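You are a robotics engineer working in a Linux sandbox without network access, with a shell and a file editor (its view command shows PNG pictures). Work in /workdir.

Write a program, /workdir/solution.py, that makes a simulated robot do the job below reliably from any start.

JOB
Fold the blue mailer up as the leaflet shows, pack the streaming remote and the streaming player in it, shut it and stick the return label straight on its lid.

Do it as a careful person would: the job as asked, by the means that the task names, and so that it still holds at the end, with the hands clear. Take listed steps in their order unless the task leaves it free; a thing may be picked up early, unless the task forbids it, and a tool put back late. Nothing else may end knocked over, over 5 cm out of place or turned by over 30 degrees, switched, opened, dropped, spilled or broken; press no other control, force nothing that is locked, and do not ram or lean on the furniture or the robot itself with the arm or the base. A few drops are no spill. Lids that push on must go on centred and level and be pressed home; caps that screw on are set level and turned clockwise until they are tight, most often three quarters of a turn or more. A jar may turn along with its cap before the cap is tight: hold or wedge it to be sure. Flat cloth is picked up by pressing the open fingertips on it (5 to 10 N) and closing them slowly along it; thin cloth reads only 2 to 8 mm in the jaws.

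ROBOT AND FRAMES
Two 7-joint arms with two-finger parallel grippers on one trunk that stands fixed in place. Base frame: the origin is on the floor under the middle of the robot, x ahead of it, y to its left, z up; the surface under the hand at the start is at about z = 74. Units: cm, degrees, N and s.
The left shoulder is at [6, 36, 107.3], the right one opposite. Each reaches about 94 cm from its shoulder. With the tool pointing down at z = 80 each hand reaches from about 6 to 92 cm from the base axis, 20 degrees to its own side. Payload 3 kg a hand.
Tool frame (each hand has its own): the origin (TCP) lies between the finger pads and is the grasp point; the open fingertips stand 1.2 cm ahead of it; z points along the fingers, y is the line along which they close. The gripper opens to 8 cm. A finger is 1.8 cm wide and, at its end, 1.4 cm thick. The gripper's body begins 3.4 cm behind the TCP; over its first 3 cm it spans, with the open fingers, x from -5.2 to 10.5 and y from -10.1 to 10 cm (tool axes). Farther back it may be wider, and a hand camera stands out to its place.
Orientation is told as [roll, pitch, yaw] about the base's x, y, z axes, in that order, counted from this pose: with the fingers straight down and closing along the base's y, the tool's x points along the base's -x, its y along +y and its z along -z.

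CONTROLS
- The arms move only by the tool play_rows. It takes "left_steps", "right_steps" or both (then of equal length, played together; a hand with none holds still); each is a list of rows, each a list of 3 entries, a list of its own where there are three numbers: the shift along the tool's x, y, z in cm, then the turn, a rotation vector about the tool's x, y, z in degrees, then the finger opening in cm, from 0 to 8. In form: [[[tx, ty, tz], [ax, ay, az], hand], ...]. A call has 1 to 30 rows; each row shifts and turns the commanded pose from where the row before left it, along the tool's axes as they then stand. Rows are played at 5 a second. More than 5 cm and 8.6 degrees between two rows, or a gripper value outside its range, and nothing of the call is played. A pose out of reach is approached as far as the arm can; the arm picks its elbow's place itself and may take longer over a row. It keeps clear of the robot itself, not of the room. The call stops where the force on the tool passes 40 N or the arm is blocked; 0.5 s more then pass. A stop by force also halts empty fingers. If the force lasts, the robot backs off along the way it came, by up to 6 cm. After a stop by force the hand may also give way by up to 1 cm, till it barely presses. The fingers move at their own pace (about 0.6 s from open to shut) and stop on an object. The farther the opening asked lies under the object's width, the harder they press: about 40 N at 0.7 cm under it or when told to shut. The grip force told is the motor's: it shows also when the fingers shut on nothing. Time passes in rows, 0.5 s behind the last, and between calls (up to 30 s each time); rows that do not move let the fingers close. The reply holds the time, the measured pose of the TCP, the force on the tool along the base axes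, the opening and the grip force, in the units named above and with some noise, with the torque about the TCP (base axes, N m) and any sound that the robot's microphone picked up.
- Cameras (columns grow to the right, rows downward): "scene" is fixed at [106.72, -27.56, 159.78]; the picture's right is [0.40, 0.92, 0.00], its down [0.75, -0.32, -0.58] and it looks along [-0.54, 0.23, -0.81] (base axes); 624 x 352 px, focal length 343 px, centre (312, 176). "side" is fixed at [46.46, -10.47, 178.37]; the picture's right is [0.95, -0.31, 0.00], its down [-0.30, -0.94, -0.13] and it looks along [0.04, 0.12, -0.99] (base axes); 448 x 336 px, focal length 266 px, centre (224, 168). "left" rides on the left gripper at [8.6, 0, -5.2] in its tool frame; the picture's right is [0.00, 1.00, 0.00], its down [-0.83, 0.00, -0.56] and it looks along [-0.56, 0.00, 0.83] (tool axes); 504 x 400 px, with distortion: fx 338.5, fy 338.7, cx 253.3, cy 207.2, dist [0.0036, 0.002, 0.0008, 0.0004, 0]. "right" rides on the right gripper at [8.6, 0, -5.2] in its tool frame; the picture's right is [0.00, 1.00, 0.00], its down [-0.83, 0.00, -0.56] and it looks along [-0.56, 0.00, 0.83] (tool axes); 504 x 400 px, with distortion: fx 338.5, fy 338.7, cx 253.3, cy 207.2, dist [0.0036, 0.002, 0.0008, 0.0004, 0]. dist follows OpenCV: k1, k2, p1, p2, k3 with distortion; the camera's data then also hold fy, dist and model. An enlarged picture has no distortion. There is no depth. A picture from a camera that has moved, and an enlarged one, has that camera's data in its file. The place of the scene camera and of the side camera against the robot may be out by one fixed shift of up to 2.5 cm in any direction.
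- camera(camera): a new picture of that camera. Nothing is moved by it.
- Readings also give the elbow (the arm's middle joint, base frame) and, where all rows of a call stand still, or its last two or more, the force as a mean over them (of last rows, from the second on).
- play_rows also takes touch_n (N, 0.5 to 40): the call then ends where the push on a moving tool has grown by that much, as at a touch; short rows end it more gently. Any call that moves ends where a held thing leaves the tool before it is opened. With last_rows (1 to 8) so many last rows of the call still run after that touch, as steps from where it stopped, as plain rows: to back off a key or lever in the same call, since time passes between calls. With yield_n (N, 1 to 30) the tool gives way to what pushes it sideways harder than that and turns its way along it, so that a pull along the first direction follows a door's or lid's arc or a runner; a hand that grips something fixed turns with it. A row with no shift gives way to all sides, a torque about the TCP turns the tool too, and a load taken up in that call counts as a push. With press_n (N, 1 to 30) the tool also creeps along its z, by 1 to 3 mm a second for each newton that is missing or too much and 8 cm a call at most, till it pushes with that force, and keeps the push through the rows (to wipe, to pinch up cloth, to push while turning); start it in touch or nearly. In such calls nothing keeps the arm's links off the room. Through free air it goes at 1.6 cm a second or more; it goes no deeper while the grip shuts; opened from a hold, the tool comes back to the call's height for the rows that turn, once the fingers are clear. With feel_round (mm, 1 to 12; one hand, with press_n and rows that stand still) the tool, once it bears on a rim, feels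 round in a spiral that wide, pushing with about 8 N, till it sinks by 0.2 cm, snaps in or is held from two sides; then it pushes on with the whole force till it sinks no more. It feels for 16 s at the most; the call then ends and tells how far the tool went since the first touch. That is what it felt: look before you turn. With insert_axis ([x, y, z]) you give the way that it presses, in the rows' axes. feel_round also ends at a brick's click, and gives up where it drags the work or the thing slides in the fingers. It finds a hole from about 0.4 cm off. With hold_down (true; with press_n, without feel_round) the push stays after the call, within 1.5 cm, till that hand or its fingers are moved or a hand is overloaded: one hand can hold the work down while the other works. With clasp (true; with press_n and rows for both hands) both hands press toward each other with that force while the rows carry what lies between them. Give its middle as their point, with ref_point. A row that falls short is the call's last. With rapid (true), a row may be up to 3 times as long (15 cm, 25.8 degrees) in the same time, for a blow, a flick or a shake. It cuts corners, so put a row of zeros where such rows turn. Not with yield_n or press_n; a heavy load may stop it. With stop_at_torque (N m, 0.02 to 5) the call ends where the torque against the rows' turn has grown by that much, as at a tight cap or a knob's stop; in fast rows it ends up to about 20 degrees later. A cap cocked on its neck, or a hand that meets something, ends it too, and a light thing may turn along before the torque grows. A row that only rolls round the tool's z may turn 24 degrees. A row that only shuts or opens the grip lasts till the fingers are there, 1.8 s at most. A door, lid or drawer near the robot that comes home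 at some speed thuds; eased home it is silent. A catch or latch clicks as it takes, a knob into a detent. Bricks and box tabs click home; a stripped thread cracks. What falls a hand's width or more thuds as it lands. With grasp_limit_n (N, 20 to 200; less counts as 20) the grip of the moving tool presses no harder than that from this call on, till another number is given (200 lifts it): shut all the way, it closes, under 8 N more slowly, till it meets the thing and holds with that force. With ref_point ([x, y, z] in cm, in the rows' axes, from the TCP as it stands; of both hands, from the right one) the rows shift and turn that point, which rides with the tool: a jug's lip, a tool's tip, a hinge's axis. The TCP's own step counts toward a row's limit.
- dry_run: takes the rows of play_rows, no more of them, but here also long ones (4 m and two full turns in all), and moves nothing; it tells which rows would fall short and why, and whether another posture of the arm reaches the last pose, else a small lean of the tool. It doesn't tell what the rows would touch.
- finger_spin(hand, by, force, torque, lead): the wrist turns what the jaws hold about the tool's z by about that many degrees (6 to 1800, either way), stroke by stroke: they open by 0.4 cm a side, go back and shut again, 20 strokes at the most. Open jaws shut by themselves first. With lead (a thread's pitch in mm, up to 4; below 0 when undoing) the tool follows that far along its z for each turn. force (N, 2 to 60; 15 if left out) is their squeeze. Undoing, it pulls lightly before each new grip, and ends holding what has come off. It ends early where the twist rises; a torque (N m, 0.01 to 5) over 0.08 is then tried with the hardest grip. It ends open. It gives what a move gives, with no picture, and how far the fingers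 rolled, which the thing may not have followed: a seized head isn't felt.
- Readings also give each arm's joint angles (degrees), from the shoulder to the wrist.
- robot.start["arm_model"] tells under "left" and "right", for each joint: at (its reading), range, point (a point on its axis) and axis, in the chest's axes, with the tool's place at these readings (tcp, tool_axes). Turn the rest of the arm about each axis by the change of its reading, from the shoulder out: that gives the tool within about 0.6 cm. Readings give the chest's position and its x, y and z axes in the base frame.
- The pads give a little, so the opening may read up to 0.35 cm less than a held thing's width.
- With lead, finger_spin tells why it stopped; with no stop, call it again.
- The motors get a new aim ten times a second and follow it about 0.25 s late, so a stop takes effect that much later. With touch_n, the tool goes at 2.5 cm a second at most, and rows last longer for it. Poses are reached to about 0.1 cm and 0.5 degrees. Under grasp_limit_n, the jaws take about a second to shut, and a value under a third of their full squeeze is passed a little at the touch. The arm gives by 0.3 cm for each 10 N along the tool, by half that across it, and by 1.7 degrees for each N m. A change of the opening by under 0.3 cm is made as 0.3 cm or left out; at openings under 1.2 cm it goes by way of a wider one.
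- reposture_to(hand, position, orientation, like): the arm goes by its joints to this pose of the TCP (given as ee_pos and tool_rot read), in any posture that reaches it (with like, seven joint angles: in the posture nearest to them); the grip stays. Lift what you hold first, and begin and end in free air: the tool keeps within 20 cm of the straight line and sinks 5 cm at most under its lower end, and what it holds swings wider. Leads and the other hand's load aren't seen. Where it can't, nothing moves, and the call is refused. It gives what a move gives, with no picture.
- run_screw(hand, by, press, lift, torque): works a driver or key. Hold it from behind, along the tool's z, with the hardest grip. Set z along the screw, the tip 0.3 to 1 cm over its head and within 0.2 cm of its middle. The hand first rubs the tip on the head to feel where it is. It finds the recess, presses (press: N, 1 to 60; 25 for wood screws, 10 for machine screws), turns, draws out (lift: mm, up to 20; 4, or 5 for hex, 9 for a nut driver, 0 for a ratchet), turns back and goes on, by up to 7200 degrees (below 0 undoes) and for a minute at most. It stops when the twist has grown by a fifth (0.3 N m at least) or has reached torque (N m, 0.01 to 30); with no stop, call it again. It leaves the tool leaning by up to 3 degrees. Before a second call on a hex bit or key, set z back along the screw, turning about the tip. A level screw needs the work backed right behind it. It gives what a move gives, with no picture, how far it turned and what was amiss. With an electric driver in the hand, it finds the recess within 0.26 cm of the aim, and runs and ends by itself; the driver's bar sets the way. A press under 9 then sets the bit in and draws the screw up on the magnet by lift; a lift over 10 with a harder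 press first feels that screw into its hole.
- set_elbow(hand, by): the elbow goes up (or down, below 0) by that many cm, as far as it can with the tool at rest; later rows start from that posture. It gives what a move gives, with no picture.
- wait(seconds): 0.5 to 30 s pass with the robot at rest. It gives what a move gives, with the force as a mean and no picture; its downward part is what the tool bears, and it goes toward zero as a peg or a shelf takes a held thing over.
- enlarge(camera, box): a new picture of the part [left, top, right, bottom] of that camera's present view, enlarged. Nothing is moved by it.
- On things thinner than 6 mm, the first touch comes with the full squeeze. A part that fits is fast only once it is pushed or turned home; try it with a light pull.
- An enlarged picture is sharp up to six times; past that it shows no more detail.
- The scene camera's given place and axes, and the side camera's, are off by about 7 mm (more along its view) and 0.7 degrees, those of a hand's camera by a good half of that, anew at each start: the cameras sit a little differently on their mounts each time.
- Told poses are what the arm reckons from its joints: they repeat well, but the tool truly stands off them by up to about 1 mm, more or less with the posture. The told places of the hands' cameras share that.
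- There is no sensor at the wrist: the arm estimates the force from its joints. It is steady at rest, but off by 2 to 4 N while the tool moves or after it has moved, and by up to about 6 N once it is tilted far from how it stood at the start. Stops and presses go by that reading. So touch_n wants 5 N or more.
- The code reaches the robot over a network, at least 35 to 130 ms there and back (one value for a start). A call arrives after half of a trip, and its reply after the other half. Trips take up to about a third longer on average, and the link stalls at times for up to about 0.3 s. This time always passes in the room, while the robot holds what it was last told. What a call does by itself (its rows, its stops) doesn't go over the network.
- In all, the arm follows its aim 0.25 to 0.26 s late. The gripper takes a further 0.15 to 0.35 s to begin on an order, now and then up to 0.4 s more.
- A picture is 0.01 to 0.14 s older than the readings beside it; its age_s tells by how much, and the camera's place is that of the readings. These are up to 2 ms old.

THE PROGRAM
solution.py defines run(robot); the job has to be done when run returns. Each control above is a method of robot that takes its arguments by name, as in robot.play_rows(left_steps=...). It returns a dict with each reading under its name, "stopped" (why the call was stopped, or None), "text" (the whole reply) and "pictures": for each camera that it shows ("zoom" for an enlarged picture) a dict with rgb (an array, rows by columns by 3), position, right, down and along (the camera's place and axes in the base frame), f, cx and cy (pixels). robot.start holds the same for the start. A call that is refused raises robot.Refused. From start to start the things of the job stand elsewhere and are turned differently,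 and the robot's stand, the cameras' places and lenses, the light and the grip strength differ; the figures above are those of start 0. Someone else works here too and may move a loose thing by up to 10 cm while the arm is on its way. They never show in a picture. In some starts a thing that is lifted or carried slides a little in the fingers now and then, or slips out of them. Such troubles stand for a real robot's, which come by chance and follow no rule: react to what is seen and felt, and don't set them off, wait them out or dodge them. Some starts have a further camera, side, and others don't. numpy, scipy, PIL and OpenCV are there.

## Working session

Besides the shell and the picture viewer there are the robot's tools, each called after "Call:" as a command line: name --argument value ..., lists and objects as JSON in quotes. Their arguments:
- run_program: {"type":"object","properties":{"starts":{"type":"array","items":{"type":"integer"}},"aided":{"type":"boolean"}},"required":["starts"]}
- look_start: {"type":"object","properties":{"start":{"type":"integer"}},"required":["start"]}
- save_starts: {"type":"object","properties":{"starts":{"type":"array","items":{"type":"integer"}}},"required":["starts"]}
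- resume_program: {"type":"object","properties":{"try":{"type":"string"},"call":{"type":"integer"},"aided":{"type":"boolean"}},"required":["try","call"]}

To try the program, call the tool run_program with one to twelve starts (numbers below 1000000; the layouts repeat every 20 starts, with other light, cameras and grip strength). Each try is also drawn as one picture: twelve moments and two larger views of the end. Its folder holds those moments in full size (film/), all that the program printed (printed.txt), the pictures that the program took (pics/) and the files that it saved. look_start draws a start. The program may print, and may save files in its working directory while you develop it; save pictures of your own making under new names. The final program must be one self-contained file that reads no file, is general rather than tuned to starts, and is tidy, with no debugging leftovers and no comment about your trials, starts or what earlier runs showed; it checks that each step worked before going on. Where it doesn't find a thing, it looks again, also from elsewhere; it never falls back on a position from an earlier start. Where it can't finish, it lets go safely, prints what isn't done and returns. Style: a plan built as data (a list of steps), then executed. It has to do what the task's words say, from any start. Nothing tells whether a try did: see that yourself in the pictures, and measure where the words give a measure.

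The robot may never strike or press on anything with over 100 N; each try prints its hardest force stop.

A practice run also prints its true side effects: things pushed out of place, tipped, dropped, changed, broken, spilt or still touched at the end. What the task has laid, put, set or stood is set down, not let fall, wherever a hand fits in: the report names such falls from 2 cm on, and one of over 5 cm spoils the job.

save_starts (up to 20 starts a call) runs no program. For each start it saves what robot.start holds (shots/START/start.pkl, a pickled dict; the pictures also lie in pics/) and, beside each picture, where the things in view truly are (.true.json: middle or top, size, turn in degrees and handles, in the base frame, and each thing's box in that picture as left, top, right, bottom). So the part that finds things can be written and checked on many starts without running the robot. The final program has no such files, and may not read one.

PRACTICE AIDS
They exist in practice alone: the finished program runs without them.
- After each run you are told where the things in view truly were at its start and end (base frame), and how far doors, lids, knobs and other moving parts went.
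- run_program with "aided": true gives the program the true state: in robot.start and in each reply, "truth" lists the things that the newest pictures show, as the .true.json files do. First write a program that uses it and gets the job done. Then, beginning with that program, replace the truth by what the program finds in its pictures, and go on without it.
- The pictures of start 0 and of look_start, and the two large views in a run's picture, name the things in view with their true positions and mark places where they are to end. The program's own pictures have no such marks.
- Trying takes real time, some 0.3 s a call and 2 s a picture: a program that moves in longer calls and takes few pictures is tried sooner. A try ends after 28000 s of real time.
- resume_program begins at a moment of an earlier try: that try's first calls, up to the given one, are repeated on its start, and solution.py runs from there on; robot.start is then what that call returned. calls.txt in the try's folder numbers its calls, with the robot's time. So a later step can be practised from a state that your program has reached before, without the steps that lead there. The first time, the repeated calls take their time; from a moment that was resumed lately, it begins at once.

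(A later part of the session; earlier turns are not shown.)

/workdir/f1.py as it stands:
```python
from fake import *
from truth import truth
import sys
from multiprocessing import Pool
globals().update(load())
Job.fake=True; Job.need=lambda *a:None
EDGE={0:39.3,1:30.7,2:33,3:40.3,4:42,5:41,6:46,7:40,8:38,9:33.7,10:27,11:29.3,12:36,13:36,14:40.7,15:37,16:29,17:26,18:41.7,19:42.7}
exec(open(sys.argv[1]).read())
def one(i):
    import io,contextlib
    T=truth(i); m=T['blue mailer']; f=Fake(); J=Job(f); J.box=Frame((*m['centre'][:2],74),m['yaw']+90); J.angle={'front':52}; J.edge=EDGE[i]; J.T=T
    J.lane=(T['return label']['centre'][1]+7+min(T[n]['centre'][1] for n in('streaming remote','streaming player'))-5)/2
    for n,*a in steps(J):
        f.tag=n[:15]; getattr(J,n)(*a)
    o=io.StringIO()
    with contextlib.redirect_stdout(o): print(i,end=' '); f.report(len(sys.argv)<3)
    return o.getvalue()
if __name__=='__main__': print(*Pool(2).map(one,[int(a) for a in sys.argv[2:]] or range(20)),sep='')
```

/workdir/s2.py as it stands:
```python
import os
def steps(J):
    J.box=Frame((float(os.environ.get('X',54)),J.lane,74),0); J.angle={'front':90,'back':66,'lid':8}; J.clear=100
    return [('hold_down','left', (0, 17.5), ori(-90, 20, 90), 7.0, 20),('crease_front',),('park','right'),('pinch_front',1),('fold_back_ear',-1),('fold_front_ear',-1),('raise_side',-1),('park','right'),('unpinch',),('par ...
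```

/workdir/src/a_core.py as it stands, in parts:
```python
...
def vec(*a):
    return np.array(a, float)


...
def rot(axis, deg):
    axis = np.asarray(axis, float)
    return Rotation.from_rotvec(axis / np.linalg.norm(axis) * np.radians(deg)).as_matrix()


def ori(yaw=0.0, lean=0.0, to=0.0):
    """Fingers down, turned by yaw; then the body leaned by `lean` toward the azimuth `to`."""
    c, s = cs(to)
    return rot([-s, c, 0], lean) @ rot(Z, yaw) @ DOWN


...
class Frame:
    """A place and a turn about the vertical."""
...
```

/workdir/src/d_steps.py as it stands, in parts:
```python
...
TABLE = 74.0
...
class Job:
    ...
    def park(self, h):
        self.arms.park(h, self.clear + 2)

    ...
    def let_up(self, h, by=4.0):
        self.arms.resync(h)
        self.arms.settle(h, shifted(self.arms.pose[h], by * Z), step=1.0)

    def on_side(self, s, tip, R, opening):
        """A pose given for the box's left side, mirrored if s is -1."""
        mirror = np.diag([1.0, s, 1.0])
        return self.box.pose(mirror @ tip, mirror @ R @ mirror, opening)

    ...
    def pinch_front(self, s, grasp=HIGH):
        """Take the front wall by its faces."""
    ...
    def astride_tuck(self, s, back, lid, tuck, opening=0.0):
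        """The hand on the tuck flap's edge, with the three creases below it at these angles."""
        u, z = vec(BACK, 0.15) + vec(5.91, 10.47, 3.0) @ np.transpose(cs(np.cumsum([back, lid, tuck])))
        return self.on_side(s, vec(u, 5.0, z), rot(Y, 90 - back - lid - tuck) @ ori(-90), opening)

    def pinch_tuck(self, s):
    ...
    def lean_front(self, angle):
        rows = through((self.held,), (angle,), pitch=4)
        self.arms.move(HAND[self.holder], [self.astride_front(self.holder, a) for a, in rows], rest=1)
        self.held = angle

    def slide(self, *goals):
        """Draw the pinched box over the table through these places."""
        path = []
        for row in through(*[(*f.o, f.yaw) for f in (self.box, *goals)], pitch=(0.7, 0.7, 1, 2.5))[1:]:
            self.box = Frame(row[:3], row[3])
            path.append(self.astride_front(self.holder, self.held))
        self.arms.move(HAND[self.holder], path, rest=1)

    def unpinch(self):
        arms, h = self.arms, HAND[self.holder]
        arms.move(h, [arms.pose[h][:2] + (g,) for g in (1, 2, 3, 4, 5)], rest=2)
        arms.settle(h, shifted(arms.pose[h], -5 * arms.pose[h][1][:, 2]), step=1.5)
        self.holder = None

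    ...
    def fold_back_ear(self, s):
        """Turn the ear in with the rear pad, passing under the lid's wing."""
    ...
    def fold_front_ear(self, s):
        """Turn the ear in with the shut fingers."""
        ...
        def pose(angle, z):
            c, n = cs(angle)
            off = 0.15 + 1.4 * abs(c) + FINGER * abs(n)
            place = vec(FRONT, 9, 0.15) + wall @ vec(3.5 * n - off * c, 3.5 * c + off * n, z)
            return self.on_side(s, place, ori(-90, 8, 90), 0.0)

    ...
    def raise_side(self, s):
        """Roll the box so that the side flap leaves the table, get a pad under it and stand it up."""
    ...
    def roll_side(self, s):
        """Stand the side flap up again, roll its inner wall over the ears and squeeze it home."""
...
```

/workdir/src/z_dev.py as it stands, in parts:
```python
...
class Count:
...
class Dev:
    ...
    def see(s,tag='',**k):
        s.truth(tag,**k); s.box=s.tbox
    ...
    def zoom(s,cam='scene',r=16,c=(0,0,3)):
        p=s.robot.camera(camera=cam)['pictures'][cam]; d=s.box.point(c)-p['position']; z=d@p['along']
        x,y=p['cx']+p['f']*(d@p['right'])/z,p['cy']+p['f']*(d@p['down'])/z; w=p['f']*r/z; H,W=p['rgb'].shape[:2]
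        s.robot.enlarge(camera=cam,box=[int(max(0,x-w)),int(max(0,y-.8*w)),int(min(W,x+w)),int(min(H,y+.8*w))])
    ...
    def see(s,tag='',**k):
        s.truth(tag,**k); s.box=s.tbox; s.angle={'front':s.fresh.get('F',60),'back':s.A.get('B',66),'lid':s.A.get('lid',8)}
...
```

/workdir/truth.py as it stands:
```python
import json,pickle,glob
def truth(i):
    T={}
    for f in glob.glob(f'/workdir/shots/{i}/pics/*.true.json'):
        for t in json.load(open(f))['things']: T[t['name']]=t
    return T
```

View /workdir/start0/pics/000_scene.png

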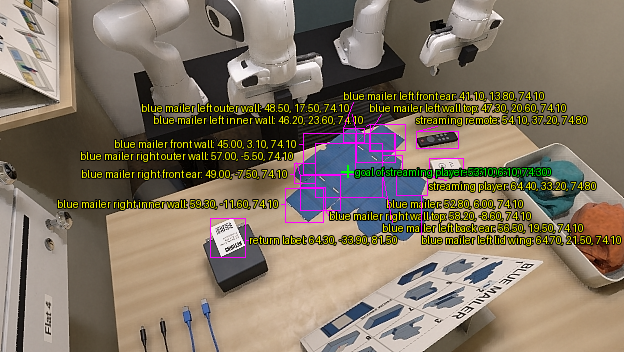

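```bash
cd /workdir && cat fake.py && cat kin.py && ls runs | tail -8 && ls runs/053_start12 && ls v | head -50
```

```text
"plays rows through the offline arm model; reports reach, joint margins, arm gap, table clearance"
import numpy as np, kin
from scipy.spatial.transform import Rotation as Rot
D=np.diag([-1.,1,-1])
class Fake:
    Refused=RuntimeError
    def __init__(s,verbose=True):
        s.q={};s.p={};s.R={};s.g={}; s.tag=''; s.stats={}; s.verbose=verbose
        for h,y in (('left',44),('right',-44)):
            s.q[h],_=kin.reach(h,np.array([46,y,104.]),D,0); s.p[h]=np.array([46,y,105.2]); s.R[h]=D; s.g[h]=8.
        s.start=s.reply()
    def reply(s):
        r={'stopped':None,'text':'','t':0}
        for h in s.q:
            r[h+'_ee_pos']=s.p[h].copy(); r[h+'_tool_rot']=Rot.from_matrix(s.R[h]@D).as_euler('xyz',degrees=True); r[h+'_gripper_width']=s.g[h]; r[h+'_contact_force']=np.zeros(3); r[h+'_joint angles']=np.degrees(s.q[h])
        return r
    def play_rows(s,**kw):
        H=[h for h in s.q if h+'_steps' in kw]
        for k in range(len(kw[H[0]+'_steps'])):
            st=s.stats.setdefault(s.tag,dict(gap=(99,''),err=0,margin=(99,''),own=99,low=(99,'')))
            for h in H:
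                t,a,g=kw[h+'_steps'][k]; assert np.linalg.norm(t)<=5 and np.linalg.norm(a)<=8.6 and 0<=g<=8,(t,a,g)
                s.p[h]=s.p[h]+s.R[h]@t; s.R[h]=s.R[h]@Rot.from_rotvec(a,degrees=True).as_matrix(); s.g[h]=g
                s.q[h],e=kin.ik(h,s.p[h]+1.2*s.R[h][:,2],s.R[h],s.q[h],4)
                F=kin.fk(h,s.q[h])[-1]; e=np.linalg.norm(F[:3,3]-s.p[h]-1.2*s.R[h][:,2])+np.degrees(Rot.from_matrix(F[:3,:3].T@s.R[h]).magnitude())/5
                m=kin.margin(s.q[h],h); st['err']=max(st['err'],e); st['margin']=min(st['margin'],(m[0],h[0]+str(m[1]))); st['own']=min(st['own'],kin.own(h,s.q[h]))
                z=kin.caps(h,s.q[h])[3:,:,2].min(1)-kin.RAD[3:]-74; st['low']=min(st['low'],(z.min(),kin.NAMES[3+z.argmin()]))
            st['gap']=min(st['gap'],kin.gap(s.q['left'],s.q['right']))
        return s.reply()
    def reposture_to(s,hand,position,orientation,like):
        h=hand; s.p[h]=np.array(position); s.R[h]=Rot.from_euler('xyz',orientation,degrees=True).as_matrix()@D
        x,y,z,w=Rot.from_matrix(s.R[h]@D).as_quat(); m=-105*(1 if h=='left' else -1); yaw=(np.degrees(2*np.arctan2(z,w))-m+180)%360-180+m
        s.q[h],_=kin.reach(h,s.p[h]+1.2*s.R[h][:,2],s.R[h],yaw); return s.reply()
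    def wait(s,**k): return s.reply()
    def report(s,only_bad=False):
        for t,a in s.stats.items():
            bad=a['gap'][0]<4.5 or a['err']>.3 or a['margin'][0]<4 or a['own']<3
            if bad or not only_bad: print(f"{'!!' if bad else '  '}{t:16s} gap{a['gap'][0]:5.1f} {a['gap'][1]:12s} err{a['err']:4.1f} margin{a['margin'][0]:4.0f} {a['margin'][1]} own{a['own']:4.0f} low{a['low'][0]:5.1f} {a['low'][1]}")
        s.stats={}
def load(files=('a_core.py','d_steps.py')):
    G={}; exec(''.join(open('/workdir/src/'+f).read() for f in files),G)
    G["Job"].zoom=G["Job"].st=G['Job'].truth=lambda *a,**k:None
    return G
"offline Panda model: reach and arm-to-arm clearance"
import numpy as np
from scipy.spatial.transform import Rotation as Rot
DH=[(0,33.3,0),(0,0,-90),(0,31.6,90),(8.25,0,90),(-8.25,38.4,-90),(0,0,90),(8.8,0,90)]
LO=np.radians([-164,-99,-164,-174,-164,1,-164]); HI=np.radians([164,99,164,-6,164,213,164])
LIM={'right':(LO,HI),'left':(LO+np.radians([0]*6+[90]),HI+np.radians([0]*6+[90]))}
BASE={'left':np.array([6,36,74.]),'right':np.array([6,-36,74.])}
HOME=np.radians([0,-10,0,-140,0,130,45])
def fk(h,q):
    T=np.eye(4); T[:3,3]=BASE[h]; out=[]
    for (a,d,al),t in zip(DH,q):
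        ca,sa=np.cos(np.radians(al)),np.sin(np.radians(al)); c,s=np.cos(t),np.sin(t)
        T=T@np.array([[c,-s,0,a],[s*ca,c*ca,-sa,-d*sa],[s*sa,c*sa,ca,d*ca],[0,0,0,1]]); out.append(T)
    E=np.eye(4); E[:3,:3]=Rot.from_euler('z',135,degrees=True).as_matrix(); E[2,3]=21.9
    return out+[T@E]          # last frame: fingertip
def ik(h,p,R,q,it=60):
    q=q.copy(); LO,HI=LIM[h]
    for _ in range(it):
        F=fk(h,q); e=np.r_[p-F[-1][:3,3],20*Rot.from_matrix(R@F[-1][:3,:3].T).as_rotvec()]
        J=np.array([np.r_[np.cross(T[:3,2],F[-1][:3,3]-T[:3,3]),20*T[:3,2]] for T in F[:7]]).T
        Ji=J.T@np.linalg.inv(J@J.T+1.0*np.eye(6)); n=np.linalg.norm(e)
        mid=(HOME-q)*np.array([.3,.3,1,.3,.6,.3,.05])
        lim=np.maximum(0,LO+.25-q)-np.maximum(0,q-HI+.25)
        dq=Ji@(e*min(1,6/max(n,1e-9)))+(np.eye(7)-Ji@J)@(.15*mid+.8*lim)
        q=np.clip(q+dq,LO,HI)
        if n<.02 and np.abs(dq).max()<2e-3: break
    return q,n
CAPS=[(0,(0,0,-33.3),(0,0,-5),7),(1,(0,0,-6),(0,0,6),6.5),(2,(0,0,-22),(0,0,-7),6.5),(2,(0,0,-7),(8.25,4,0),6),(3,(0,0,-6),(0,0,6),6.5),(3,(0,0,4),(-8.25,8,0),6),(4,(0,0,-31),(0,0,-21),6),
 (4,(0,6,-20),(0,9,-6),3.5),(4,(0,6,0),(0,8,0),5),(5,(0,0,-1),(0,0,1),5),(5,(8.8,-1,0),(8.8,4,0),4.6),(6,(0,0,5),(0,0,7),4.5),(6,(0,0,8),(4.5,4.5,8),2.5),
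 (7,(0,-7.5,-9),(0,7.5,-9),3),(7,(0,-8,-6.7),(0,8,-6.7),2.2),(7,(9.3,0,-8.2),(3,0,-11),1.8),(7,(-3.6,0,-7),(-3.6,0,-9),2)]
NAMES='base sh up up2 elb elb2 fore fore2 bulge w5 w6 w7 knob hand1 hand2 cam box'.split()
def caps(h,q):
    F=fk(h,q); t=np.linspace(0,1,6)[:,None]
    return np.array([(np.array(a)*(1-t)+np.array(b)*t)@F[i][:3,:3].T+F[i][:3,3] for i,a,b,r in CAPS])
RAD=np.array([c[3] for c in CAPS])
def gap(ql,qr):
    A,B=caps('left',ql),caps('right',qr)
    D=np.linalg.norm(A[:,None,:,None]-B[None,:,None,:],axis=-1).min((2,3))-RAD[:,None]-RAD[None]
    i,j=np.unravel_index(D.argmin(),D.shape); return D[i,j],NAMES[i]+'/'+NAMES[j]
def own(h,q):
    A=caps(h,q); D=np.linalg.norm(A[:2,None,:,None]-A[None,8:,None,:],axis=-1).min((2,3))-RAD[:2,None]-RAD[None,8:]
    return D.min()
def margin(q,h):
    LO,HI=LIM[h]
    m=np.degrees(np.minimum(q-LO,HI-q)); return m.min(),m.argmin()+1
def reach(h,p,R,yaw):
    "from home, by way of an upright hand with this yaw"
    LO,HI=LIM[h]; q=HOME.copy(); q[6]=np.clip(np.radians(45-yaw)+np.arctan2(p[1]-BASE[h][1],p[0]-6),LO[6],HI[6]); q[0]=np.arctan2(p[1]-BASE[h][1],p[0]-6)
    return ik(h,p,R,q,200)
if __name__=='__main__':
    print(fk('left',np.radians([1.93,-14.77,-2.42,-145.77,-.82,131,45]))[-1].round(2))
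    print(fk('right',np.radians([21.1,-6.2,5.4,-130.4,.7,124.2,71]))[-1].round(2))
046_start12
047_start12
048_start12
049_start12
050_start12
051_start12
052_start12
053_start12
calls.txt
film
film.png
log.txt
pics
printed.txt
solution.py
a.png
all0.png
all1.png
b.png
```

View /workdir/runs/053_start12/film.png

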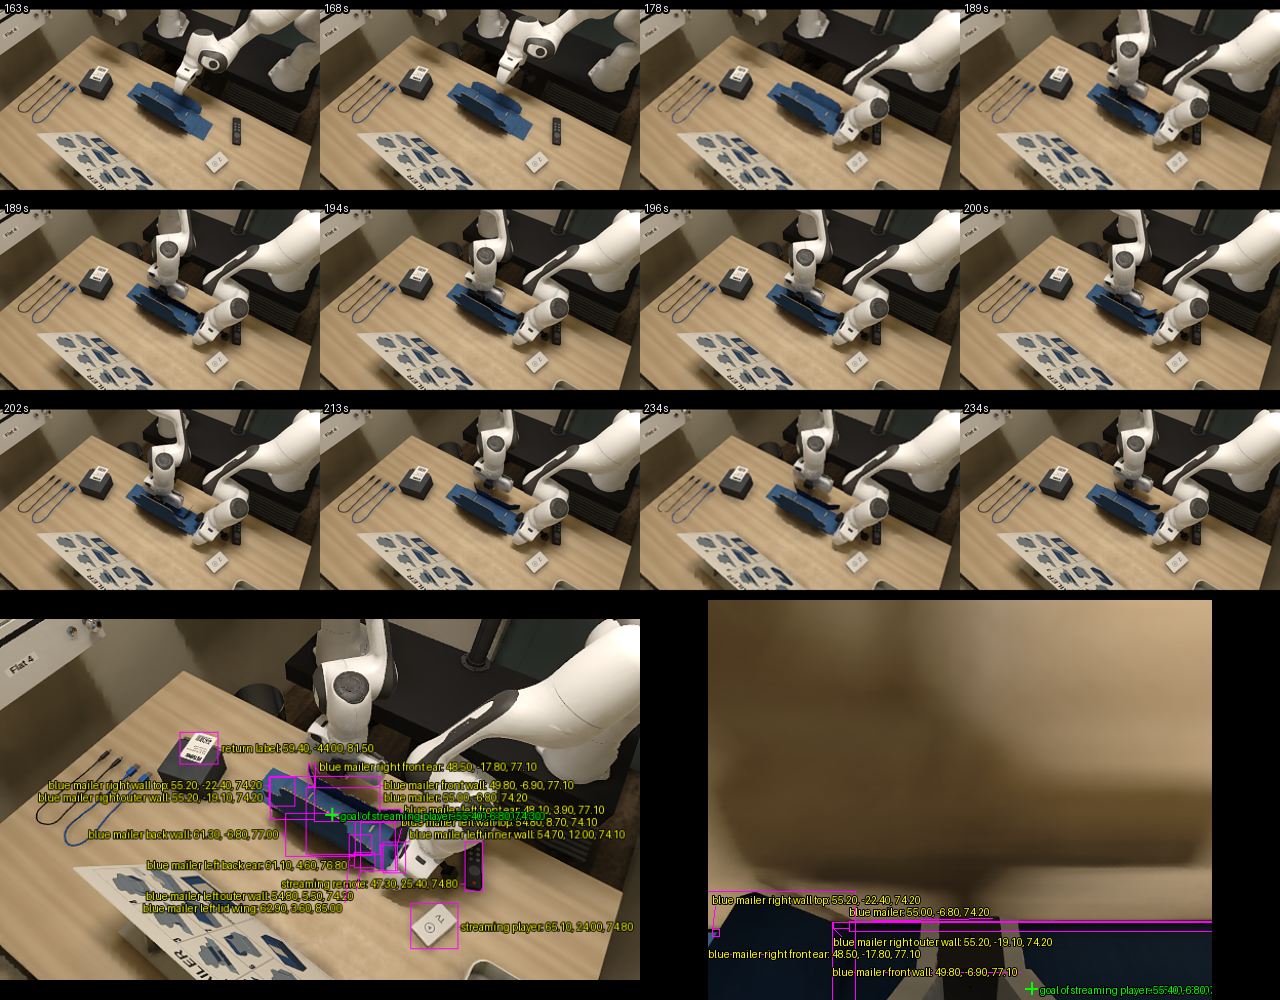

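```bash
cd /workdir && cat runs/053_start12/log.txt | cut -c1-220; python3 f1.py s2.py 12; cat shots/0/pics/*scene*.true.json 2>/dev/null | head -c 5000; ls shots/0 shots/0/pics
```

```text
  <start #2> B=73 F=60 lid=8 | box [54.42 -6.66] -0.4 z 74.2 tilt 0
  <free #6> B=73 F=60 lid=8 | box [54.41 -6.66] -0.6 z 74.2 tilt 0
  <held #12> B=73 F=60 lid=8 | box [54.5  -6.76] -0.2 z 74.2 tilt 0
[110 #14] l:[ 0.16 17.37  0.6 ] F[-1.1  3.6 19.2] g7.08 r:[-4.78 -3.98  4.96] F[-2.3  1.3  1.5] g0.00
  <110 #16> B=73 F=107 | box [54.7 -6.8] 0.0 z 74.2 tilt 0
[130 #17] l:[ 0.17 17.36  0.6 ] F[-0.9  3.2 19.3] g7.08 r:[-3.22 -3.91  4.11] F[-2.4  2.3  2.5] g0.00
  <130 #19> B=73 F=127 | box [54.7  -6.82] -0.0 z 74.2 tilt 0
[140 #20] l:[ 0.17 17.35  0.6 ] F[-0.6  3.3 19.1] g7.08 r:[-2.62 -4.    3.58] F[-3.5  2.6  4.1] g0.00
  <140 #22> B=73 F=136 LFE=-2 RFE=-2 | box [54.7  -6.82] -0.0 z 74.2 tilt 0
[150 #23] l:[ 0.2  17.32  0.6 ] F[ 0.7  3.7 20.7] g7.06 r:[-2.04 -3.88  3.19] F[-6.2  0.7 10.1] g0.00
  <150 #25> B=73 F=143 LFE=-11 RFE=-11 | box [54.9  -6.84] 0.6 z 74.1 tilt 0
[160 #26] l:[ 0.2  17.31  0.61] F[ 1.6  3.3 19.8] g7.06 r:[-1.7  -3.9   2.76] F[-9.3 -1.3 19.1] g0.00
  <160 #28> B=73 F=148 LFE=-25 RFE=-25 | box [55.   -6.84] 0.6 z 74.1 tilt 0
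[170 #29] l:[ 0.2  17.3   0.61] F[ 1.9  3.4 20. ] g7.06 r:[-1.43 -3.88  2.31] F[-11.5  -2.6  27.8] g0.00
  <170 #31> B=73 F=155 LFE=-46 RFE=-46 | box [55.   -6.84] 0.6 z 74.1 tilt 0
[180 #32] l:[ 0.2  17.3   0.61] F[ 2.3  3.3 19.3] g7.04 r:[-1.15 -3.91  1.63] F[-9.5 -3.8 30.2] g0.00
  <180 #34> B=73 F=163 LFE=-78 RFE=-78 | box [55.02 -6.84] 0.8 z 74.1 tilt 0
  <back #40> B=73 F=94 LFE=-40 RFE=-40 | box [55.   -6.84] 0.6 z 74.2 tilt 0
  <later #43> B=73 F=94 LFE=-40 RFE=-40 | box [55.   -6.84] 0.6 z 74.2 tilt 0
12   hold_down        gap 40.0 box/hand1    err 0.0 margin  28 l4 own  24 low  3.4 cam
  crease_front     gap  8.1 box/hand1    err 0.0 margin  24 r4 own  22 low  4.3 hand2
!!park             gap -0.7 hand1/box    err 0.0 margin  28 r4 own  22 low 13.0 hand2
  pinch_front      gap 31.6 box/hand2    err 0.0 margin  25 r4 own  23 low  4.8 cam
  fold_back_ear    gap  4.7 box/hand1    err 0.0 margin  30 l4 own  24 low  2.4 cam
!!fold_front_ear   gap  3.7 hand2/bulge  err 0.0 margin  21 r4 own  20 low  6.5 hand2
  raise_side       gap  4.7 knob/bulge   err 0.0 margin  25 l6 own  24 low  1.8 hand2
  unpinch          gap 15.5 hand1/bulge  err 0.0 margin  29 r4 own  24 low  4.8 cam
  pinch_tuck       gap 16.7 hand1/hand2  err 0.0 margin  25 r4 own  23 low 12.7 cam
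!!roll_side        gap -0.7 box/bulge    err 0.0 margin  28 r4 own  22 low  3.4 hand2

{"time_s": 0.0, "things": [{"name": "blue mailer", "centre": [52.8, 6.0, 74.1], "size": [18.6, 10.8, 0.3], "yaw": -70.0, "tilt": 0, "foot_top_z": [74.0, 74.3], "box": [315, 143, 382, 197]}, {"name": "streaming remote", "centre": [54.1, 37.2, 74.8], "size": [3.6, 13.2, 1.6], "yaw": 170.0, "tilt": 0, "foot_top_z": [74.0, 75.6], "box": [416, 131, 458, 148]}, {"name": "blue mailer inside", "top": [53.1, 6.1, 74.3], "size": [14.2, 8.1], "yaw": -70.0}, {"name": "streaming player", "centre": [64.4, 33.2, 74.8], "size": [5.2, 8.8, 1.7], "yaw": 165.0, "tilt": 0, "foot_top_z": [74.0, 75.7], "box": [429, 158, 463, 176]}, {"name": "return label", "centre": [64.3, -33.9, 81.5], "size": [6.0, 8.5, 0.0], "yaw": -85.0, "tilt": 0, "foot_top_z": [81.4, 81.6], "box": [210, 218, 245, 257]}, {"name": "blue mailer left inner wall", "centre": [46.2, 23.6, 74.1], "handles": [[45.5, 25.6, 74.1]], "moves": "turns", "axis": [0.94, 0.35, 0.0], "pivot": [47.2, 20.9, 74.1], "now": 0.0, "shut_open": [90.0, 0.0], "box": [370, 124, 405, 150]}, {"name": "blue mailer left wall top", "centre": [47.3, 20.6, 74.1], "moves": "turns", "axis": [0.94, 0.35, 0.0], "pivot": [47.4, 20.3, 74.1], "now": 0.0, "shut_open": [90.0, 0.0], "box": [369, 133, 394, 151]}, {"name": "blue mailer right front ear", "centre": [49.0, -7.5, 74.1], "handles": [[50.0, -9.1, 74.1]], "moves": "turns", "axis": [-0.94, -0.35, 0.0], "pivot": [48.0, -5.4, 74.1], "now": -0.0, "shut_open": [90.0, 0.0], "box": [294, 163, 315, 183]}, {"name": "blue mailer right inner wall", "centre": [59.3, -11.6, 74.1], "handles": [[60.1, -13.6, 74.1]], "moves": "turns", "axis": [-0.94, -0.35, 0.0], "pivot": [58.3, -8.9, 74.1], "now": 0.0, "shut_open": [90.0, 0.0], "box": [285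, 188, 323, 222]}, {"name": "blue mailer right wall top", "centre": [58.2, -8.6, 74.1], "moves": "turns", "axis": [-0.94, -0.35, 0.0], "pivot": [58.1, -8.3, 74.1], "now": 0.0, "shut_open": [90.0, 0.0], "box": [300, 187, 325, 210]}, {"name": "blue mailer left back ear", "centre": [56.5, 19.5, 74.1], "handles": [[55.5, 21.1, 74.1]], "moves": "turns", "axis": [0.94, 0.35, 0.0], "pivot": [57.5, 17.4, 74.1], "now": 0.0, "shut_open": [90.0, 0.0], "box": [382, 155, 402, 173]}, {"name": "blue mailer right outer wall", "centre": [57.0, -5.5, 74.1], "moves": "turns", "axis": [-0.94, -0.35, 0.0], "pivot": [56.0, -2.7, 74.1], "now": -0.0, "shut_open": [90.0, 0.0], "box": [300, 175, 340, 210]}, {"name": "blue mailer left outer wall", "centre": [48.5, 17.5, 74.1], "moves": "turns", "axis": [0.94, 0.35, 0.0], "pivot": [49.5, 14.7, 74.1], "now": -0.0, "shut_open": [90.0, 0.0], "box": [356, 133, 395, 162]}, {"name": "blue mailer left lid wing", "centre": [64.7, 21.5, 74.1], "handles": [[65.0, 23.8, 74.1]], "moves": "turns", "axis": [0.94, 0.35, 0.0], "pivot": [65.2, 19.4, 74.1], "now": 0.0, "shut_open": [90.0, 0.0], "box": [396, 173, 427, 195]}, {"name": "blue mailer front wall", "centre": [45.0, 3.1, 74.1], "moves": "turns", "axis": [-0.35, 0.94, 0.0], "pivot": [47.7, 4.1, 74.1], "now": 0.0, "shut_open": [90.0, 0.0], "box": [303, 133, 355, 174]}, {"name": "blue mailer left front ear", "centre": [41.1, 13.8, 74.1], "handles": [[40.8, 15.6, 74.1]], "moves": "turns", "axis": [0.94, 0.35, 0.0], "pivot": [41.7, 11.5, 74.1], "now": -0.0, "shut_open": [90.0, 0.0], "box": [343, 128, 364, 142]}]}shots/0:
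pics
start.pkl

shots/0/pics:
000_left.json
000_left.png
000_left.true.json
000_right.json
000_right.png
000_right.true.json
000_scene.json
000_scene.png
000_scene.true.json
000_side.json
000_side.png
000_side.true.json
```

```bash
cd /workdir && python3 - <<'E'
import re
s=open('src/d_steps.py').read()
s=s.replace("return self.on_side(s, vec(u, 5.0, z), rot(Y, 90 - back - lid - tuck) @ ori(-90), opening)","return self.on_side(s, vec(u, 5.4, z), rot(Y, 90 - back - lid - tuck) @ ori(-90, 25, 90), opening)")
s=s.replace("return self.on_side(s, place, ori(-90, 8, 90), 0.0)","return self.on_side(s, place, ori(-90, 12, 90), 0.0)")
open('src/d_steps.py','w').write(s)
s=open('s2.py').read()
s=s.replace("('crease_front',),('park','right')","('crease_front',),('let_up','left'),('park','left'),('park','right')")
open('s2.py','w').write(s)
E
python3 f1.py s2.py 12; ./f3 s2.py
```

```text
12   hold_down        gap 40.0 box/hand1    err 0.0 margin  28 l4 own  24 low  3.4 cam
  crease_front     gap  8.1 box/hand1    err 0.0 margin  24 r4 own  22 low  4.3 hand2
  let_up           gap 10.6 box/hand1    err 0.0 margin  43 l4 own  30 low  4.4 cam
!!park             gap  1.5 hand1/bulge  err 0.0 margin  28 r4 own  23 low 11.3 cam
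  pinch_front      gap 31.6 box/hand2    err 0.0 margin  25 r4 own  23 low  4.8 cam
  fold_back_ear    gap  4.7 box/hand1    err 0.0 margin  30 l4 own  24 low  2.4 cam
!!fold_front_ear   gap  3.9 hand2/bulge  err 0.0 margin  20 r4 own  20 low  6.4 cam
  raise_side       gap  4.7 knob/bulge   err 0.0 margin  25 l6 own  24 low  1.8 hand2
  unpinch          gap 15.5 hand1/bulge  err 0.0 margin  29 r4 own  24 low  4.8 cam
  pinch_tuck       gap 19.4 hand2/box    err 0.0 margin  25 r4 own  23 low 12.7 cam
!!roll_side        gap  2.9 box/bulge    err 0.0 margin  27 l6 own  22 low  3.4 hand2

park | gap 1.4 hand1/bulge n 20 | err []
fold_front_ear | gap 3.9 hand2/bulge n 9 | err []
roll_side | gap 1.7 box/bulge n 9 | err []
raise_side | gap 4.5 knob/bulge n 0 | err []
```

```bash
cd /workdir && cat > src/y_run.py <<'E'


def run(robot):
    robot=Count(robot)
    J=type('J',(Job,Dev),{})(robot); arms=J.arms
    J.see('start'); J.edge=36; J.clear=TABLE+26
    J.park('right'); J.let_up('left'); J.see('free')
    J.pinch_front(1); J.see('pinched'); J.fold_back_ear(-1); J.fold_front_ear(-1); J.lean_front(80); J.raise_side(-1); J.lean_front(90); J.park('right'); J.unpinch(); J.park('left'); J.see('free')
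    J.pinch_front(-1); J.see('pinched'); J.fold_back_ear(1); J.fold_front_ear(1); J.lean_front(80); J.raise_side(1); J.lean_front(90); J.park('left')
    J.unpinch(); J.park('right'); J.see('free'); J.zoom(); J.pinch_tuck(1); J.see('tuck'); J.zoom()
    J.roll_side(-1); J.park('right'); J.see('rolled'); J.zoom(); J.zoom('side')
E
./mk; sed -i "s/('pinch_tuck',-1),('roll_side',1).*/('park','right'),('pinch_tuck',1),('roll_side',-1)]/" s2.py; ./f3 s2.py
```

```text
fold_front_ear | gap 3.9 hand2/bulge n 9 | err []
roll_side | gap 1.7 box/bulge n 9 | err []
raise_side | gap 4.5 knob/bulge n 0 | err []
```

Call:
resume_program --try "053_start12" --call 142 --aided true

```text
start 12: the program crashed; ended at 313 s after 38 calls; force stops 1, the hardest at 83 N; side effects: rp box front is still touched; rp label feed is still touched; picture: runs/054_start12/film.png
truly, at the start (base frame, cm): blue mailer middle [55.3, -5.3, 74.1], turned -87.0 degrees; streaming remote middle [47.3, 25.4, 74.8], turned -68.0 degrees; blue mailer inside top [55.7, -5.3, 74.3], turned -87.0 degrees; streaming player middle [65.1, 24.0, 74.8], turned -109.0 degrees; return label middle [59.4, -44.0, 81.5], turned -78.0 degrees; blue mailer right inner wall middle [56.2, -24.1, 74.1], turned to 0.0 degrees (shut 90.0, open 0.0); blue mailer right wall top middle [56.1, -20.9, 74.1], turned to 0.0 degrees (shut 90.0, open 0.0); blue mailer right outer wall middle [55.9, -17.6, 74.1], turned to -0.0 degrees (shut 90.0, open 0.0); blue mailer right front ear middle [47.7, -17.1, 74.1], turned to -0.0 degrees (shut 90.0, open 0.0); blue mailer right back ear middle [64.1, -16.3, 74.1], turned to 0.0 degrees (shut 90.0, open 0.0); label feeder middle [63.4, -43.1, 77.7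], turned -78.0 degrees; blue mailer front wall middle [47.0, -5.8, 74.1], turned to 0.0 degrees (shut 90.0, open 0.0); blue mailer right lid wing middle [72.4, -14.8, 74.1], turned to 0.0 degrees (shut 90.0, open 0.0); blue mailer left inner wall middle [54.3, 13.5, 74.1], turned to 0.0 degrees (shut 90.0, open 0.0); blue mailer back wall middle [63.6, -4.9, 74.1], turned to -0.0 degrees (shut 90.0, open 0.0); blue mailer left wall top middle [54.5, 10.2, 74.1], turned to 0.0 degrees (shut 90.0, open 0.0)
truly, at the end (base frame, cm): blue mailer middle [54.9, -6.4, 74.8], turned -89.0 degrees; streaming remote middle [47.3, 25.4, 74.8], turned -68.0 degrees; blue mailer inside top [55.3, -6.4, 74.9], turned -89.0 degrees; streaming player middle [65.1, 24.0, 74.8], turned -109.0 degrees; return label middle [59.4, -44.0, 81.5], turned -78.0 degrees; blue mailer right inner wall middle [55.3, -25.1, 75.9], turned to -0.0 degrees (shut 90.0, open 0.0); blue mailer left front ear middle [47.3, 4.4, 76.8], turned to -39.4 degrees (shut 90.0, open 0.0); blue mailer right wall top middle [55.3, -21.9, 75.7], turned to 0.1 degrees (shut 90.0, open 0.0); blue mailer front wall middle [49.0, -6.4, 77.7], turned to 79.8 degrees (shut 90.0, open 0.0); blue mailer right outer wall middle [55.2, -18.6, 75.5], turned to 0.6 degrees (shut 90.0, open 0.0); blue mailer left outer wall middle [54.6, 5.9, 74.2], turned to 2.2 degrees (shut 90.0, open 0.0); blue mailer right front ear middle [51.5, -15.8, 78.5], turned to 75.9 degrees (shut 90.0, open 0.0); blue mailer left wall top middle [54.5, 9.2, 74.2], turned to 1.0 degrees (shut 90.0, open 0.0); blue mailer right back ear middle [59.6, -15.3, 78.8], turned to 84.2 degrees (shut 90.0, open 0.0); blue mailer left back ear middle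 [61.3, 5.3, 76.6], turned to -1.2 degrees (shut 90.0, open 0.0); blue mailer left inner wall middle [54.4, 12.4, 74.2], turned to 0.5 degrees (shut 90.0, open 0.0)
truly, parts that move: blue mailer right inner wall turns from 90 (shut) to 0 (open) degrees: 0 at the start, 0 to 0 on the way, -0 at the end; blue mailer right wall top turns from 90 (shut) to 0 (open) degrees: 0 at the start, 0 to 0.1 on the way, 0.1 at the end; blue mailer right outer wall turns from 90 (shut) to 0 (open) degrees: -0 at the start, -0 to 0.6 on the way, 0.6 at the end; blue mailer right front ear turns from 90 (shut) to 0 (open) degrees: -0 at the start, -78.7 to 147.3 on the way, 75.9 at the end; blue mailer right back ear turns from 90 (shut) to 0 (open) degrees: 0 at the start, -1.3 to 161.7 on the way, 84.2 at the end; blue mailer front wall turns from 90 (shut) to 0 (open) degrees: 0 at the start, 0 to 163.4 on the way, 79.8 at the end; blue mailer right lid wing turns from 90 (shut) to 0 (open) degrees: 0 at the start, 0 to 0 on the way, 0 at the end; blue mailer left inner wall turns from 90 (shut) to 0 (open) degrees: 0 at the start, 0 to 0.5 on the way, 0.5 at the end
Traceback (most recent call last):
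  File "solution.py", line 579, in run
    J.pinch_front(1); J.see('pinched'); J.fold_back_ear(-1); J.fold_front_ear(-1); J.lean_front(80); J.raise_side(-1); J.lean_front(90); J.park('right'); J.unpinch(); J.park('left'); J.see('free')
                                                                                                     ~~~~~~~~~~~~^^^^
  File "solution.py", line 467, in raise_side
    arms.move(h, [shifted(start, out - 0.4 * Z), shifted(start, -0.4 * Z), pose(19, 11.3, 38, 8)], step=0.5); self.st('under')
    ~~~~~~~~~^^^^^^^^^^^^^^^^^^^^^^^^^^^^^^^^^^^^^^^^^^^^^^^^^^^^^^^^^^^^^^^^^^^^^^^^^^^^^^^^^^^^^^^^^^^^^^^
  File "solution.py", line 142, in move
    self.both({h: path}, **options)
    ~~~~~~~~~^^^^^^^^^^^^^^^^^^^^^^
  File "solution.py", line 139, in both
    raise Trouble(stopped)
<run_path>.Trouble: stopped in row 5 (right hand): the force on the tool passed its limit at 83 N (the readings are from after the stop); the commanded pose is now the measured one
```

```bash
cd /workdir && ./lg 170
```

```text
/workdir/runs/054_start12
  <start #2> B=73 F=94 LFE=-40 RFE=-40 | box [55.   -6.84] 0.6 z 74.2 tilt 0
    swing@4 r [ -9 -24  -2 144  -1  61 -10] 
  <free #8> B=73 F=94 LFE=-40 RFE=-40 lid=8 | box [54.99 -6.83] 0.9 z 74.2 tilt 0
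    q@10 l [   6   26   34  133   60    8 -113] [ 25  29 133]
    q@11 l [   9   35   34  128   61    3 -117] [ 29  28 129]
    q@12 l [   9   35   34  128   61    3 -117] [ 29  28 129]
    q@13 l [   9   35   34  128   61    3 -117] [ 29  28 129]
    q@14 l [   9   35   34  128   61    2 -117] [ 29  28 129]
[shut #14] l:[-5.73  5.95  3.92] F[ 1.9 -2.5  0.9] g0.29
  <pinched #16> B=72 F=86 LFE=-40 RFE=-40 lid=8 | box [54.92 -6.84] 0.8 z 74.2 tilt 0
[at #18] l:[-5.67  5.95  3.91] F[ 1.1 -2.1  2. ] g0.29 r:[  3.57 -13.07   0.97] F[ 2.  -0.  -1.1] g7.94
[170 #20] l:[-5.61  5.97  3.92] F[ 1.8 -1.7  0.7] g0.29 r:[ 4.45 -4.35  3.13] F[ 1.   1.4 -0.9] g1.67
  < #22> B=64 F=86 LFE=-40 RBE=162 RFE=-40 lid=8 | box [55.08 -6.8 ] 1.0 z 74.2 tilt 0
    q@26 r [  23   22    7  145   47   11 -108] [ 23 -27 134]
  < #30> B=65 F=86 LFE=-40 RBE=84 RFE=147 | box [54.9  -6.86] 0.6 z 74.2 tilt 0
    q@32 l [  -2   43   48  128   65  -12 -128] [ 32  31 127]
    q@33 l [ -19   56   63  131   59  -20 -135] [ 35  38 122]
[rolled #33] l:[-6.15  6.41  4.34] F[ 0.5 -3.1  5.1] g0.29 r:[ -4.45 -12.53   8.25] F[ 0.   0.5 -1.5] g0.00
  <rolled #35> F=80 LFE=-39 LO=2 RBE=84 RFE=76 | box [54.9 -6.5] 1.2 z 75.0 tilt 4
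  STOP@38 stopped in row 5 (right hand): the force on the tool passed its limit at 83 N (the readings are from after the
```

View /workdir/runs/054_start12/film.png

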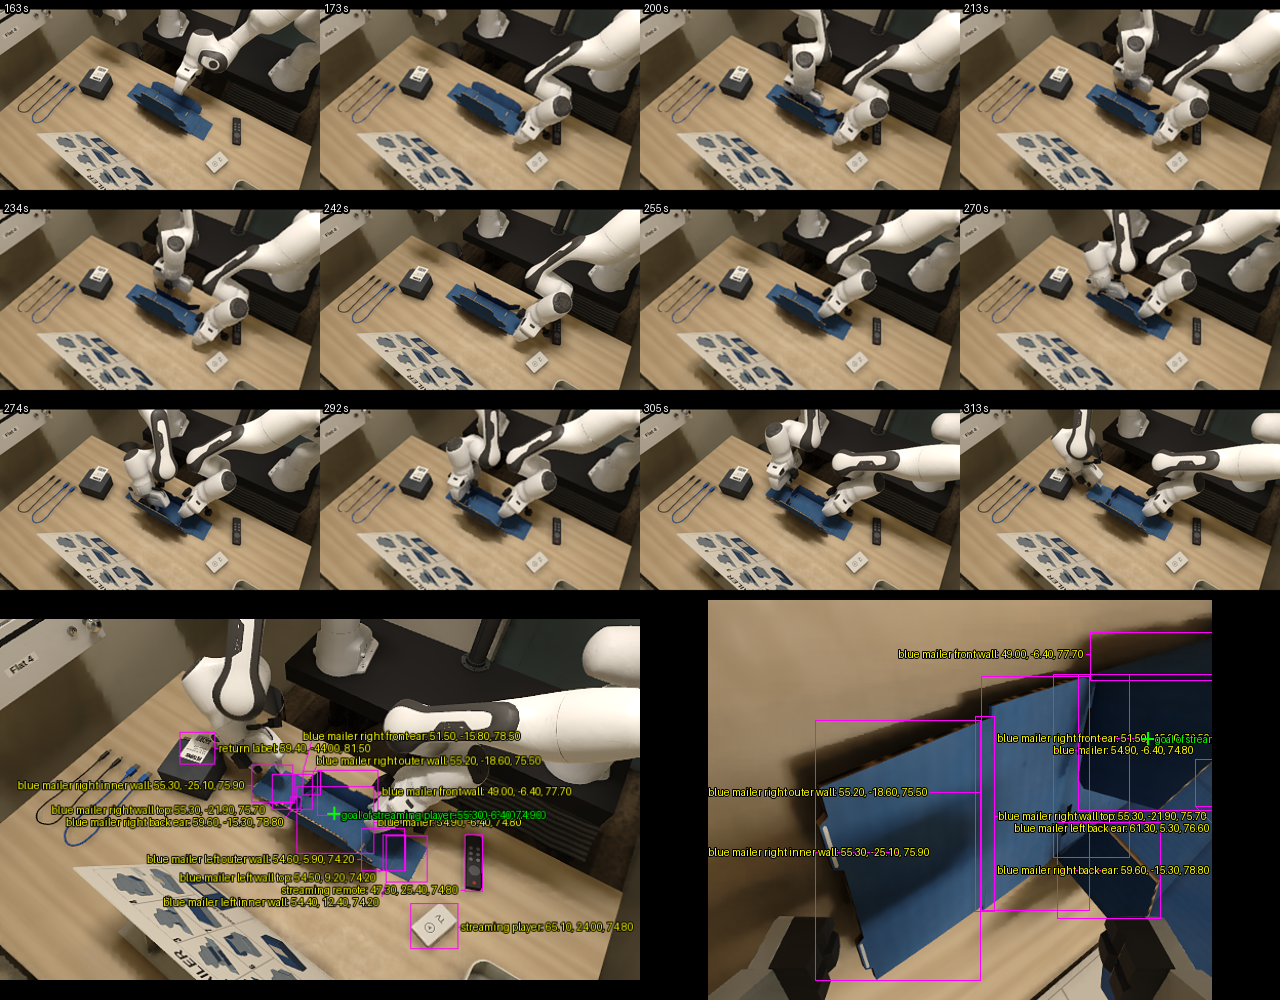

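```bash
cd /workdir && cat > src/y_run.py <<'E'


def run(robot):
    robot=Count(robot)
    J=type('J',(Job,Dev),{})(robot); arms=J.arms
    J.see('start'); J.edge=36; J.clear=TABLE+26
    J.park('right'); J.let_up('left'); J.park('left'); J.see('free')
    J.pinch_front(-1); J.see('pinched'); J.slide(Frame((55,-10,74),0)); J.see('slid'); J.fold_back_ear(1); J.fold_front_ear(1); J.lean_front(80); J.raise_side(1); J.lean_front(86); J.park('left')
    J.slide(Frame((56,-1,74),0)); J.unpinch(); J.park('right'); J.see('free')
    J.pinch_front(1); J.see('pinched'); J.fold_back_ear(-1); J.fold_front_ear(-1); J.lean_front(80); J.raise_side(-1); J.lean_front(90); J.park('right'); J.unpinch(); J.park('left'); J.see('free')
    J.zoom(); J.pinch_tuck(1); J.see('tuck'); J.zoom()
    J.roll_side(-1); J.park('right'); J.see('rolled'); J.zoom(); J.zoom('side')
E
./mk
```

```text
(no output)
```

Call:
resume_program --try "053_start12" --call 142 --aided true

```text
start 12: the program crashed; ended at 386 s after 73 calls; force stops 0; side effects: rp box front is still touched; rp box right back ear is still touched; picture: runs/055_start12/film.png
truly, at the start (base frame, cm): blue mailer middle [55.3, -5.3, 74.1], turned -87.0 degrees; streaming remote middle [47.3, 25.4, 74.8], turned -68.0 degrees; blue mailer inside top [55.7, -5.3, 74.3], turned -87.0 degrees; streaming player middle [65.1, 24.0, 74.8], turned -109.0 degrees; return label middle [59.4, -44.0, 81.5], turned -78.0 degrees; blue mailer right inner wall middle [56.2, -24.1, 74.1], turned to 0.0 degrees (shut 90.0, open 0.0); blue mailer right wall top middle [56.1, -20.9, 74.1], turned to 0.0 degrees (shut 90.0, open 0.0); blue mailer right outer wall middle [55.9, -17.6, 74.1], turned to -0.0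 degrees (shut 90.0, open 0.0); blue mailer right front ear middle [47.7, -17.1, 74.1], turned to -0.0 degrees (shut 90.0, open 0.0); blue mailer right back ear middle [64.1, -16.3, 74.1], turned to 0.0 degrees (shut 90.0, open 0.0); label feeder middle [63.4, -43.1, 77.7], turned -78.0 degrees; blue mailer front wall middle [47.0, -5.8, 74.1], turned to 0.0 degrees (shut 90.0, open 0.0); blue mailer right lid wing middle [72.4, -14.8, 74.1], turned to 0.0 degrees (shut 90.0, open 0.0); blue mailer left inner wall middle [54.3, 13.5, 74.1], turned to 0.0 degrees (shut 90.0, open 0.0); blue mailer back wall middle [63.6, -4.9, 74.1], turned to -0.0 degrees (shut 90.0, open 0.0); blue mailer left wall top middle [54.5, 10.2, 74.1], turned to 0.0 degrees (shut 90.0, open 0.0)
truly, at the end (base frame, cm): blue mailer middle [55.9, -0.9, 74.4], turned -90.0 degrees; streaming remote middle [47.3, 25.4, 74.8], turned -68.0 degrees; blue mailer inside top [56.3, -0.9, 74.6], turned -90.0 degrees; streaming player middle [65.1, 24.0, 74.8], turned -109.0 degrees; return label middle [59.4, -44.0, 81.5], turned -78.0 degrees; blue mailer right back ear middle [61.0, -8.3, 77.5], turned to 131.5 degrees (shut 90.0, open 0.0); blue mailer left front ear middle [51.8, 8.7, 78.1], turned to 73.8 degrees (shut 90.0, open 0.0); blue mailer front wall middle [49.6, -1.0, 77.4], turned to 70.9 degrees (shut 90.0, open 0.0); blue mailer back wall middle [62.6, -0.9, 76.9], turned to 66.4 degrees (shut 90.0, open 0.0); blue mailer right outer wall middle [56.0, -13.2, 74.4], turned to 0.8 degrees (shut 90.0, open 0.0); blue mailer left outer wall middle [55.9, 10.6, 76.5], turned to 41.3 degrees (shut 90.0, open 0.0); blue mailer left wall top middle [55.9, 13.1, 78.7], turned to 1.2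 degrees (shut 90.0, open 0.0); blue mailer right lid wing middle [65.6, -11.3, 84.5], turned to 0.0 degrees (shut 90.0, open 0.0); blue mailer right wall top middle [56.0, -16.5, 74.4], turned to 1.2 degrees (shut 90.0, open 0.0); blue mailer lid middle [65.5, -0.9, 84.5], turned to 7.4 degrees (shut 90.0, open 0.0); blue mailer right front ear middle [48.5, -12.0, 76.8], turned to -34.2 degrees (shut 90.0, open 0.0)
truly, parts that move: blue mailer right inner wall turns from 90 (shut) to 0 (open) degrees: 0 at the start, 0 to 1.3 on the way, 1.3 at the end; blue mailer right wall top turns from 90 (shut) to 0 (open) degrees: 0 at the start, 0 to 1.4 on the way, 1.2 at the end; blue mailer right outer wall turns from 90 (shut) to 0 (open) degrees: -0 at the start, -2.2 to 2.4 on the way, 0.8 at the end; blue mailer right front ear turns from 90 (shut) to 0 (open) degrees: -0 at the start, -40.3 to -0 on the way, -34.2 at the end; blue mailer right back ear turns from 90 (shut) to 0 (open) degrees: 0 at the start, -1.3 to 131.5 on the way, 131.5 at the end; blue mailer front wall turns from 90 (shut) to 0 (open) degrees: 0 at the start, 0 to 94.3 on the way, 70.9 at the end; blue mailer right lid wing turns from 90 (shut) to 0 (open) degrees: 0 at the start, 0 to 0 on the way, 0 at the end; blue mailer left inner wall turns from 90 (shut) to 0 (open) degrees: 0 at the start, 0 to 9.1 on the way, 1.3 at the end
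Traceback (most recent call last):
  File "solution.py", line 581, in run
    J.pinch_front(1); J.see('pinched'); J.fold_back_ear(-1); J.fold_front_ear(-1); J.lean_front(80); J.raise_side(-1); J.lean_front(90); J.park('right'); J.unpinch(); J.park('left'); J.see('free')
                                        ~~~~~~~~~~~~~~~^^^^
  File "solution.py", line 432, in fold_back_ear
    arms.move(h, [pose(*r) for r in through(*knots, pitch=(5, 1, 6, 5, 1, 1, 4))]); self.st(knots[-1][0]); self.truth()
    ~~~~~~~~~^^^^^^^^^^^^^^^^^^^^^^^^^^^^^^^^^^^^^^^^^^^^^^^^^^^^^^^^^^^^^^^^^^^^^
  File "solution.py", line 142, in move
    self.both({h: path}, **options)
    ~~~~~~~~~^^^^^^^^^^^^^^^^^^^^^^
  File "solution.py", line 139, in both
    raise Trouble(stopped)
<run_path>.Trouble: stopped in row 9 (right hand): the held thing left the tool; the commanded pose is now the measured one
```

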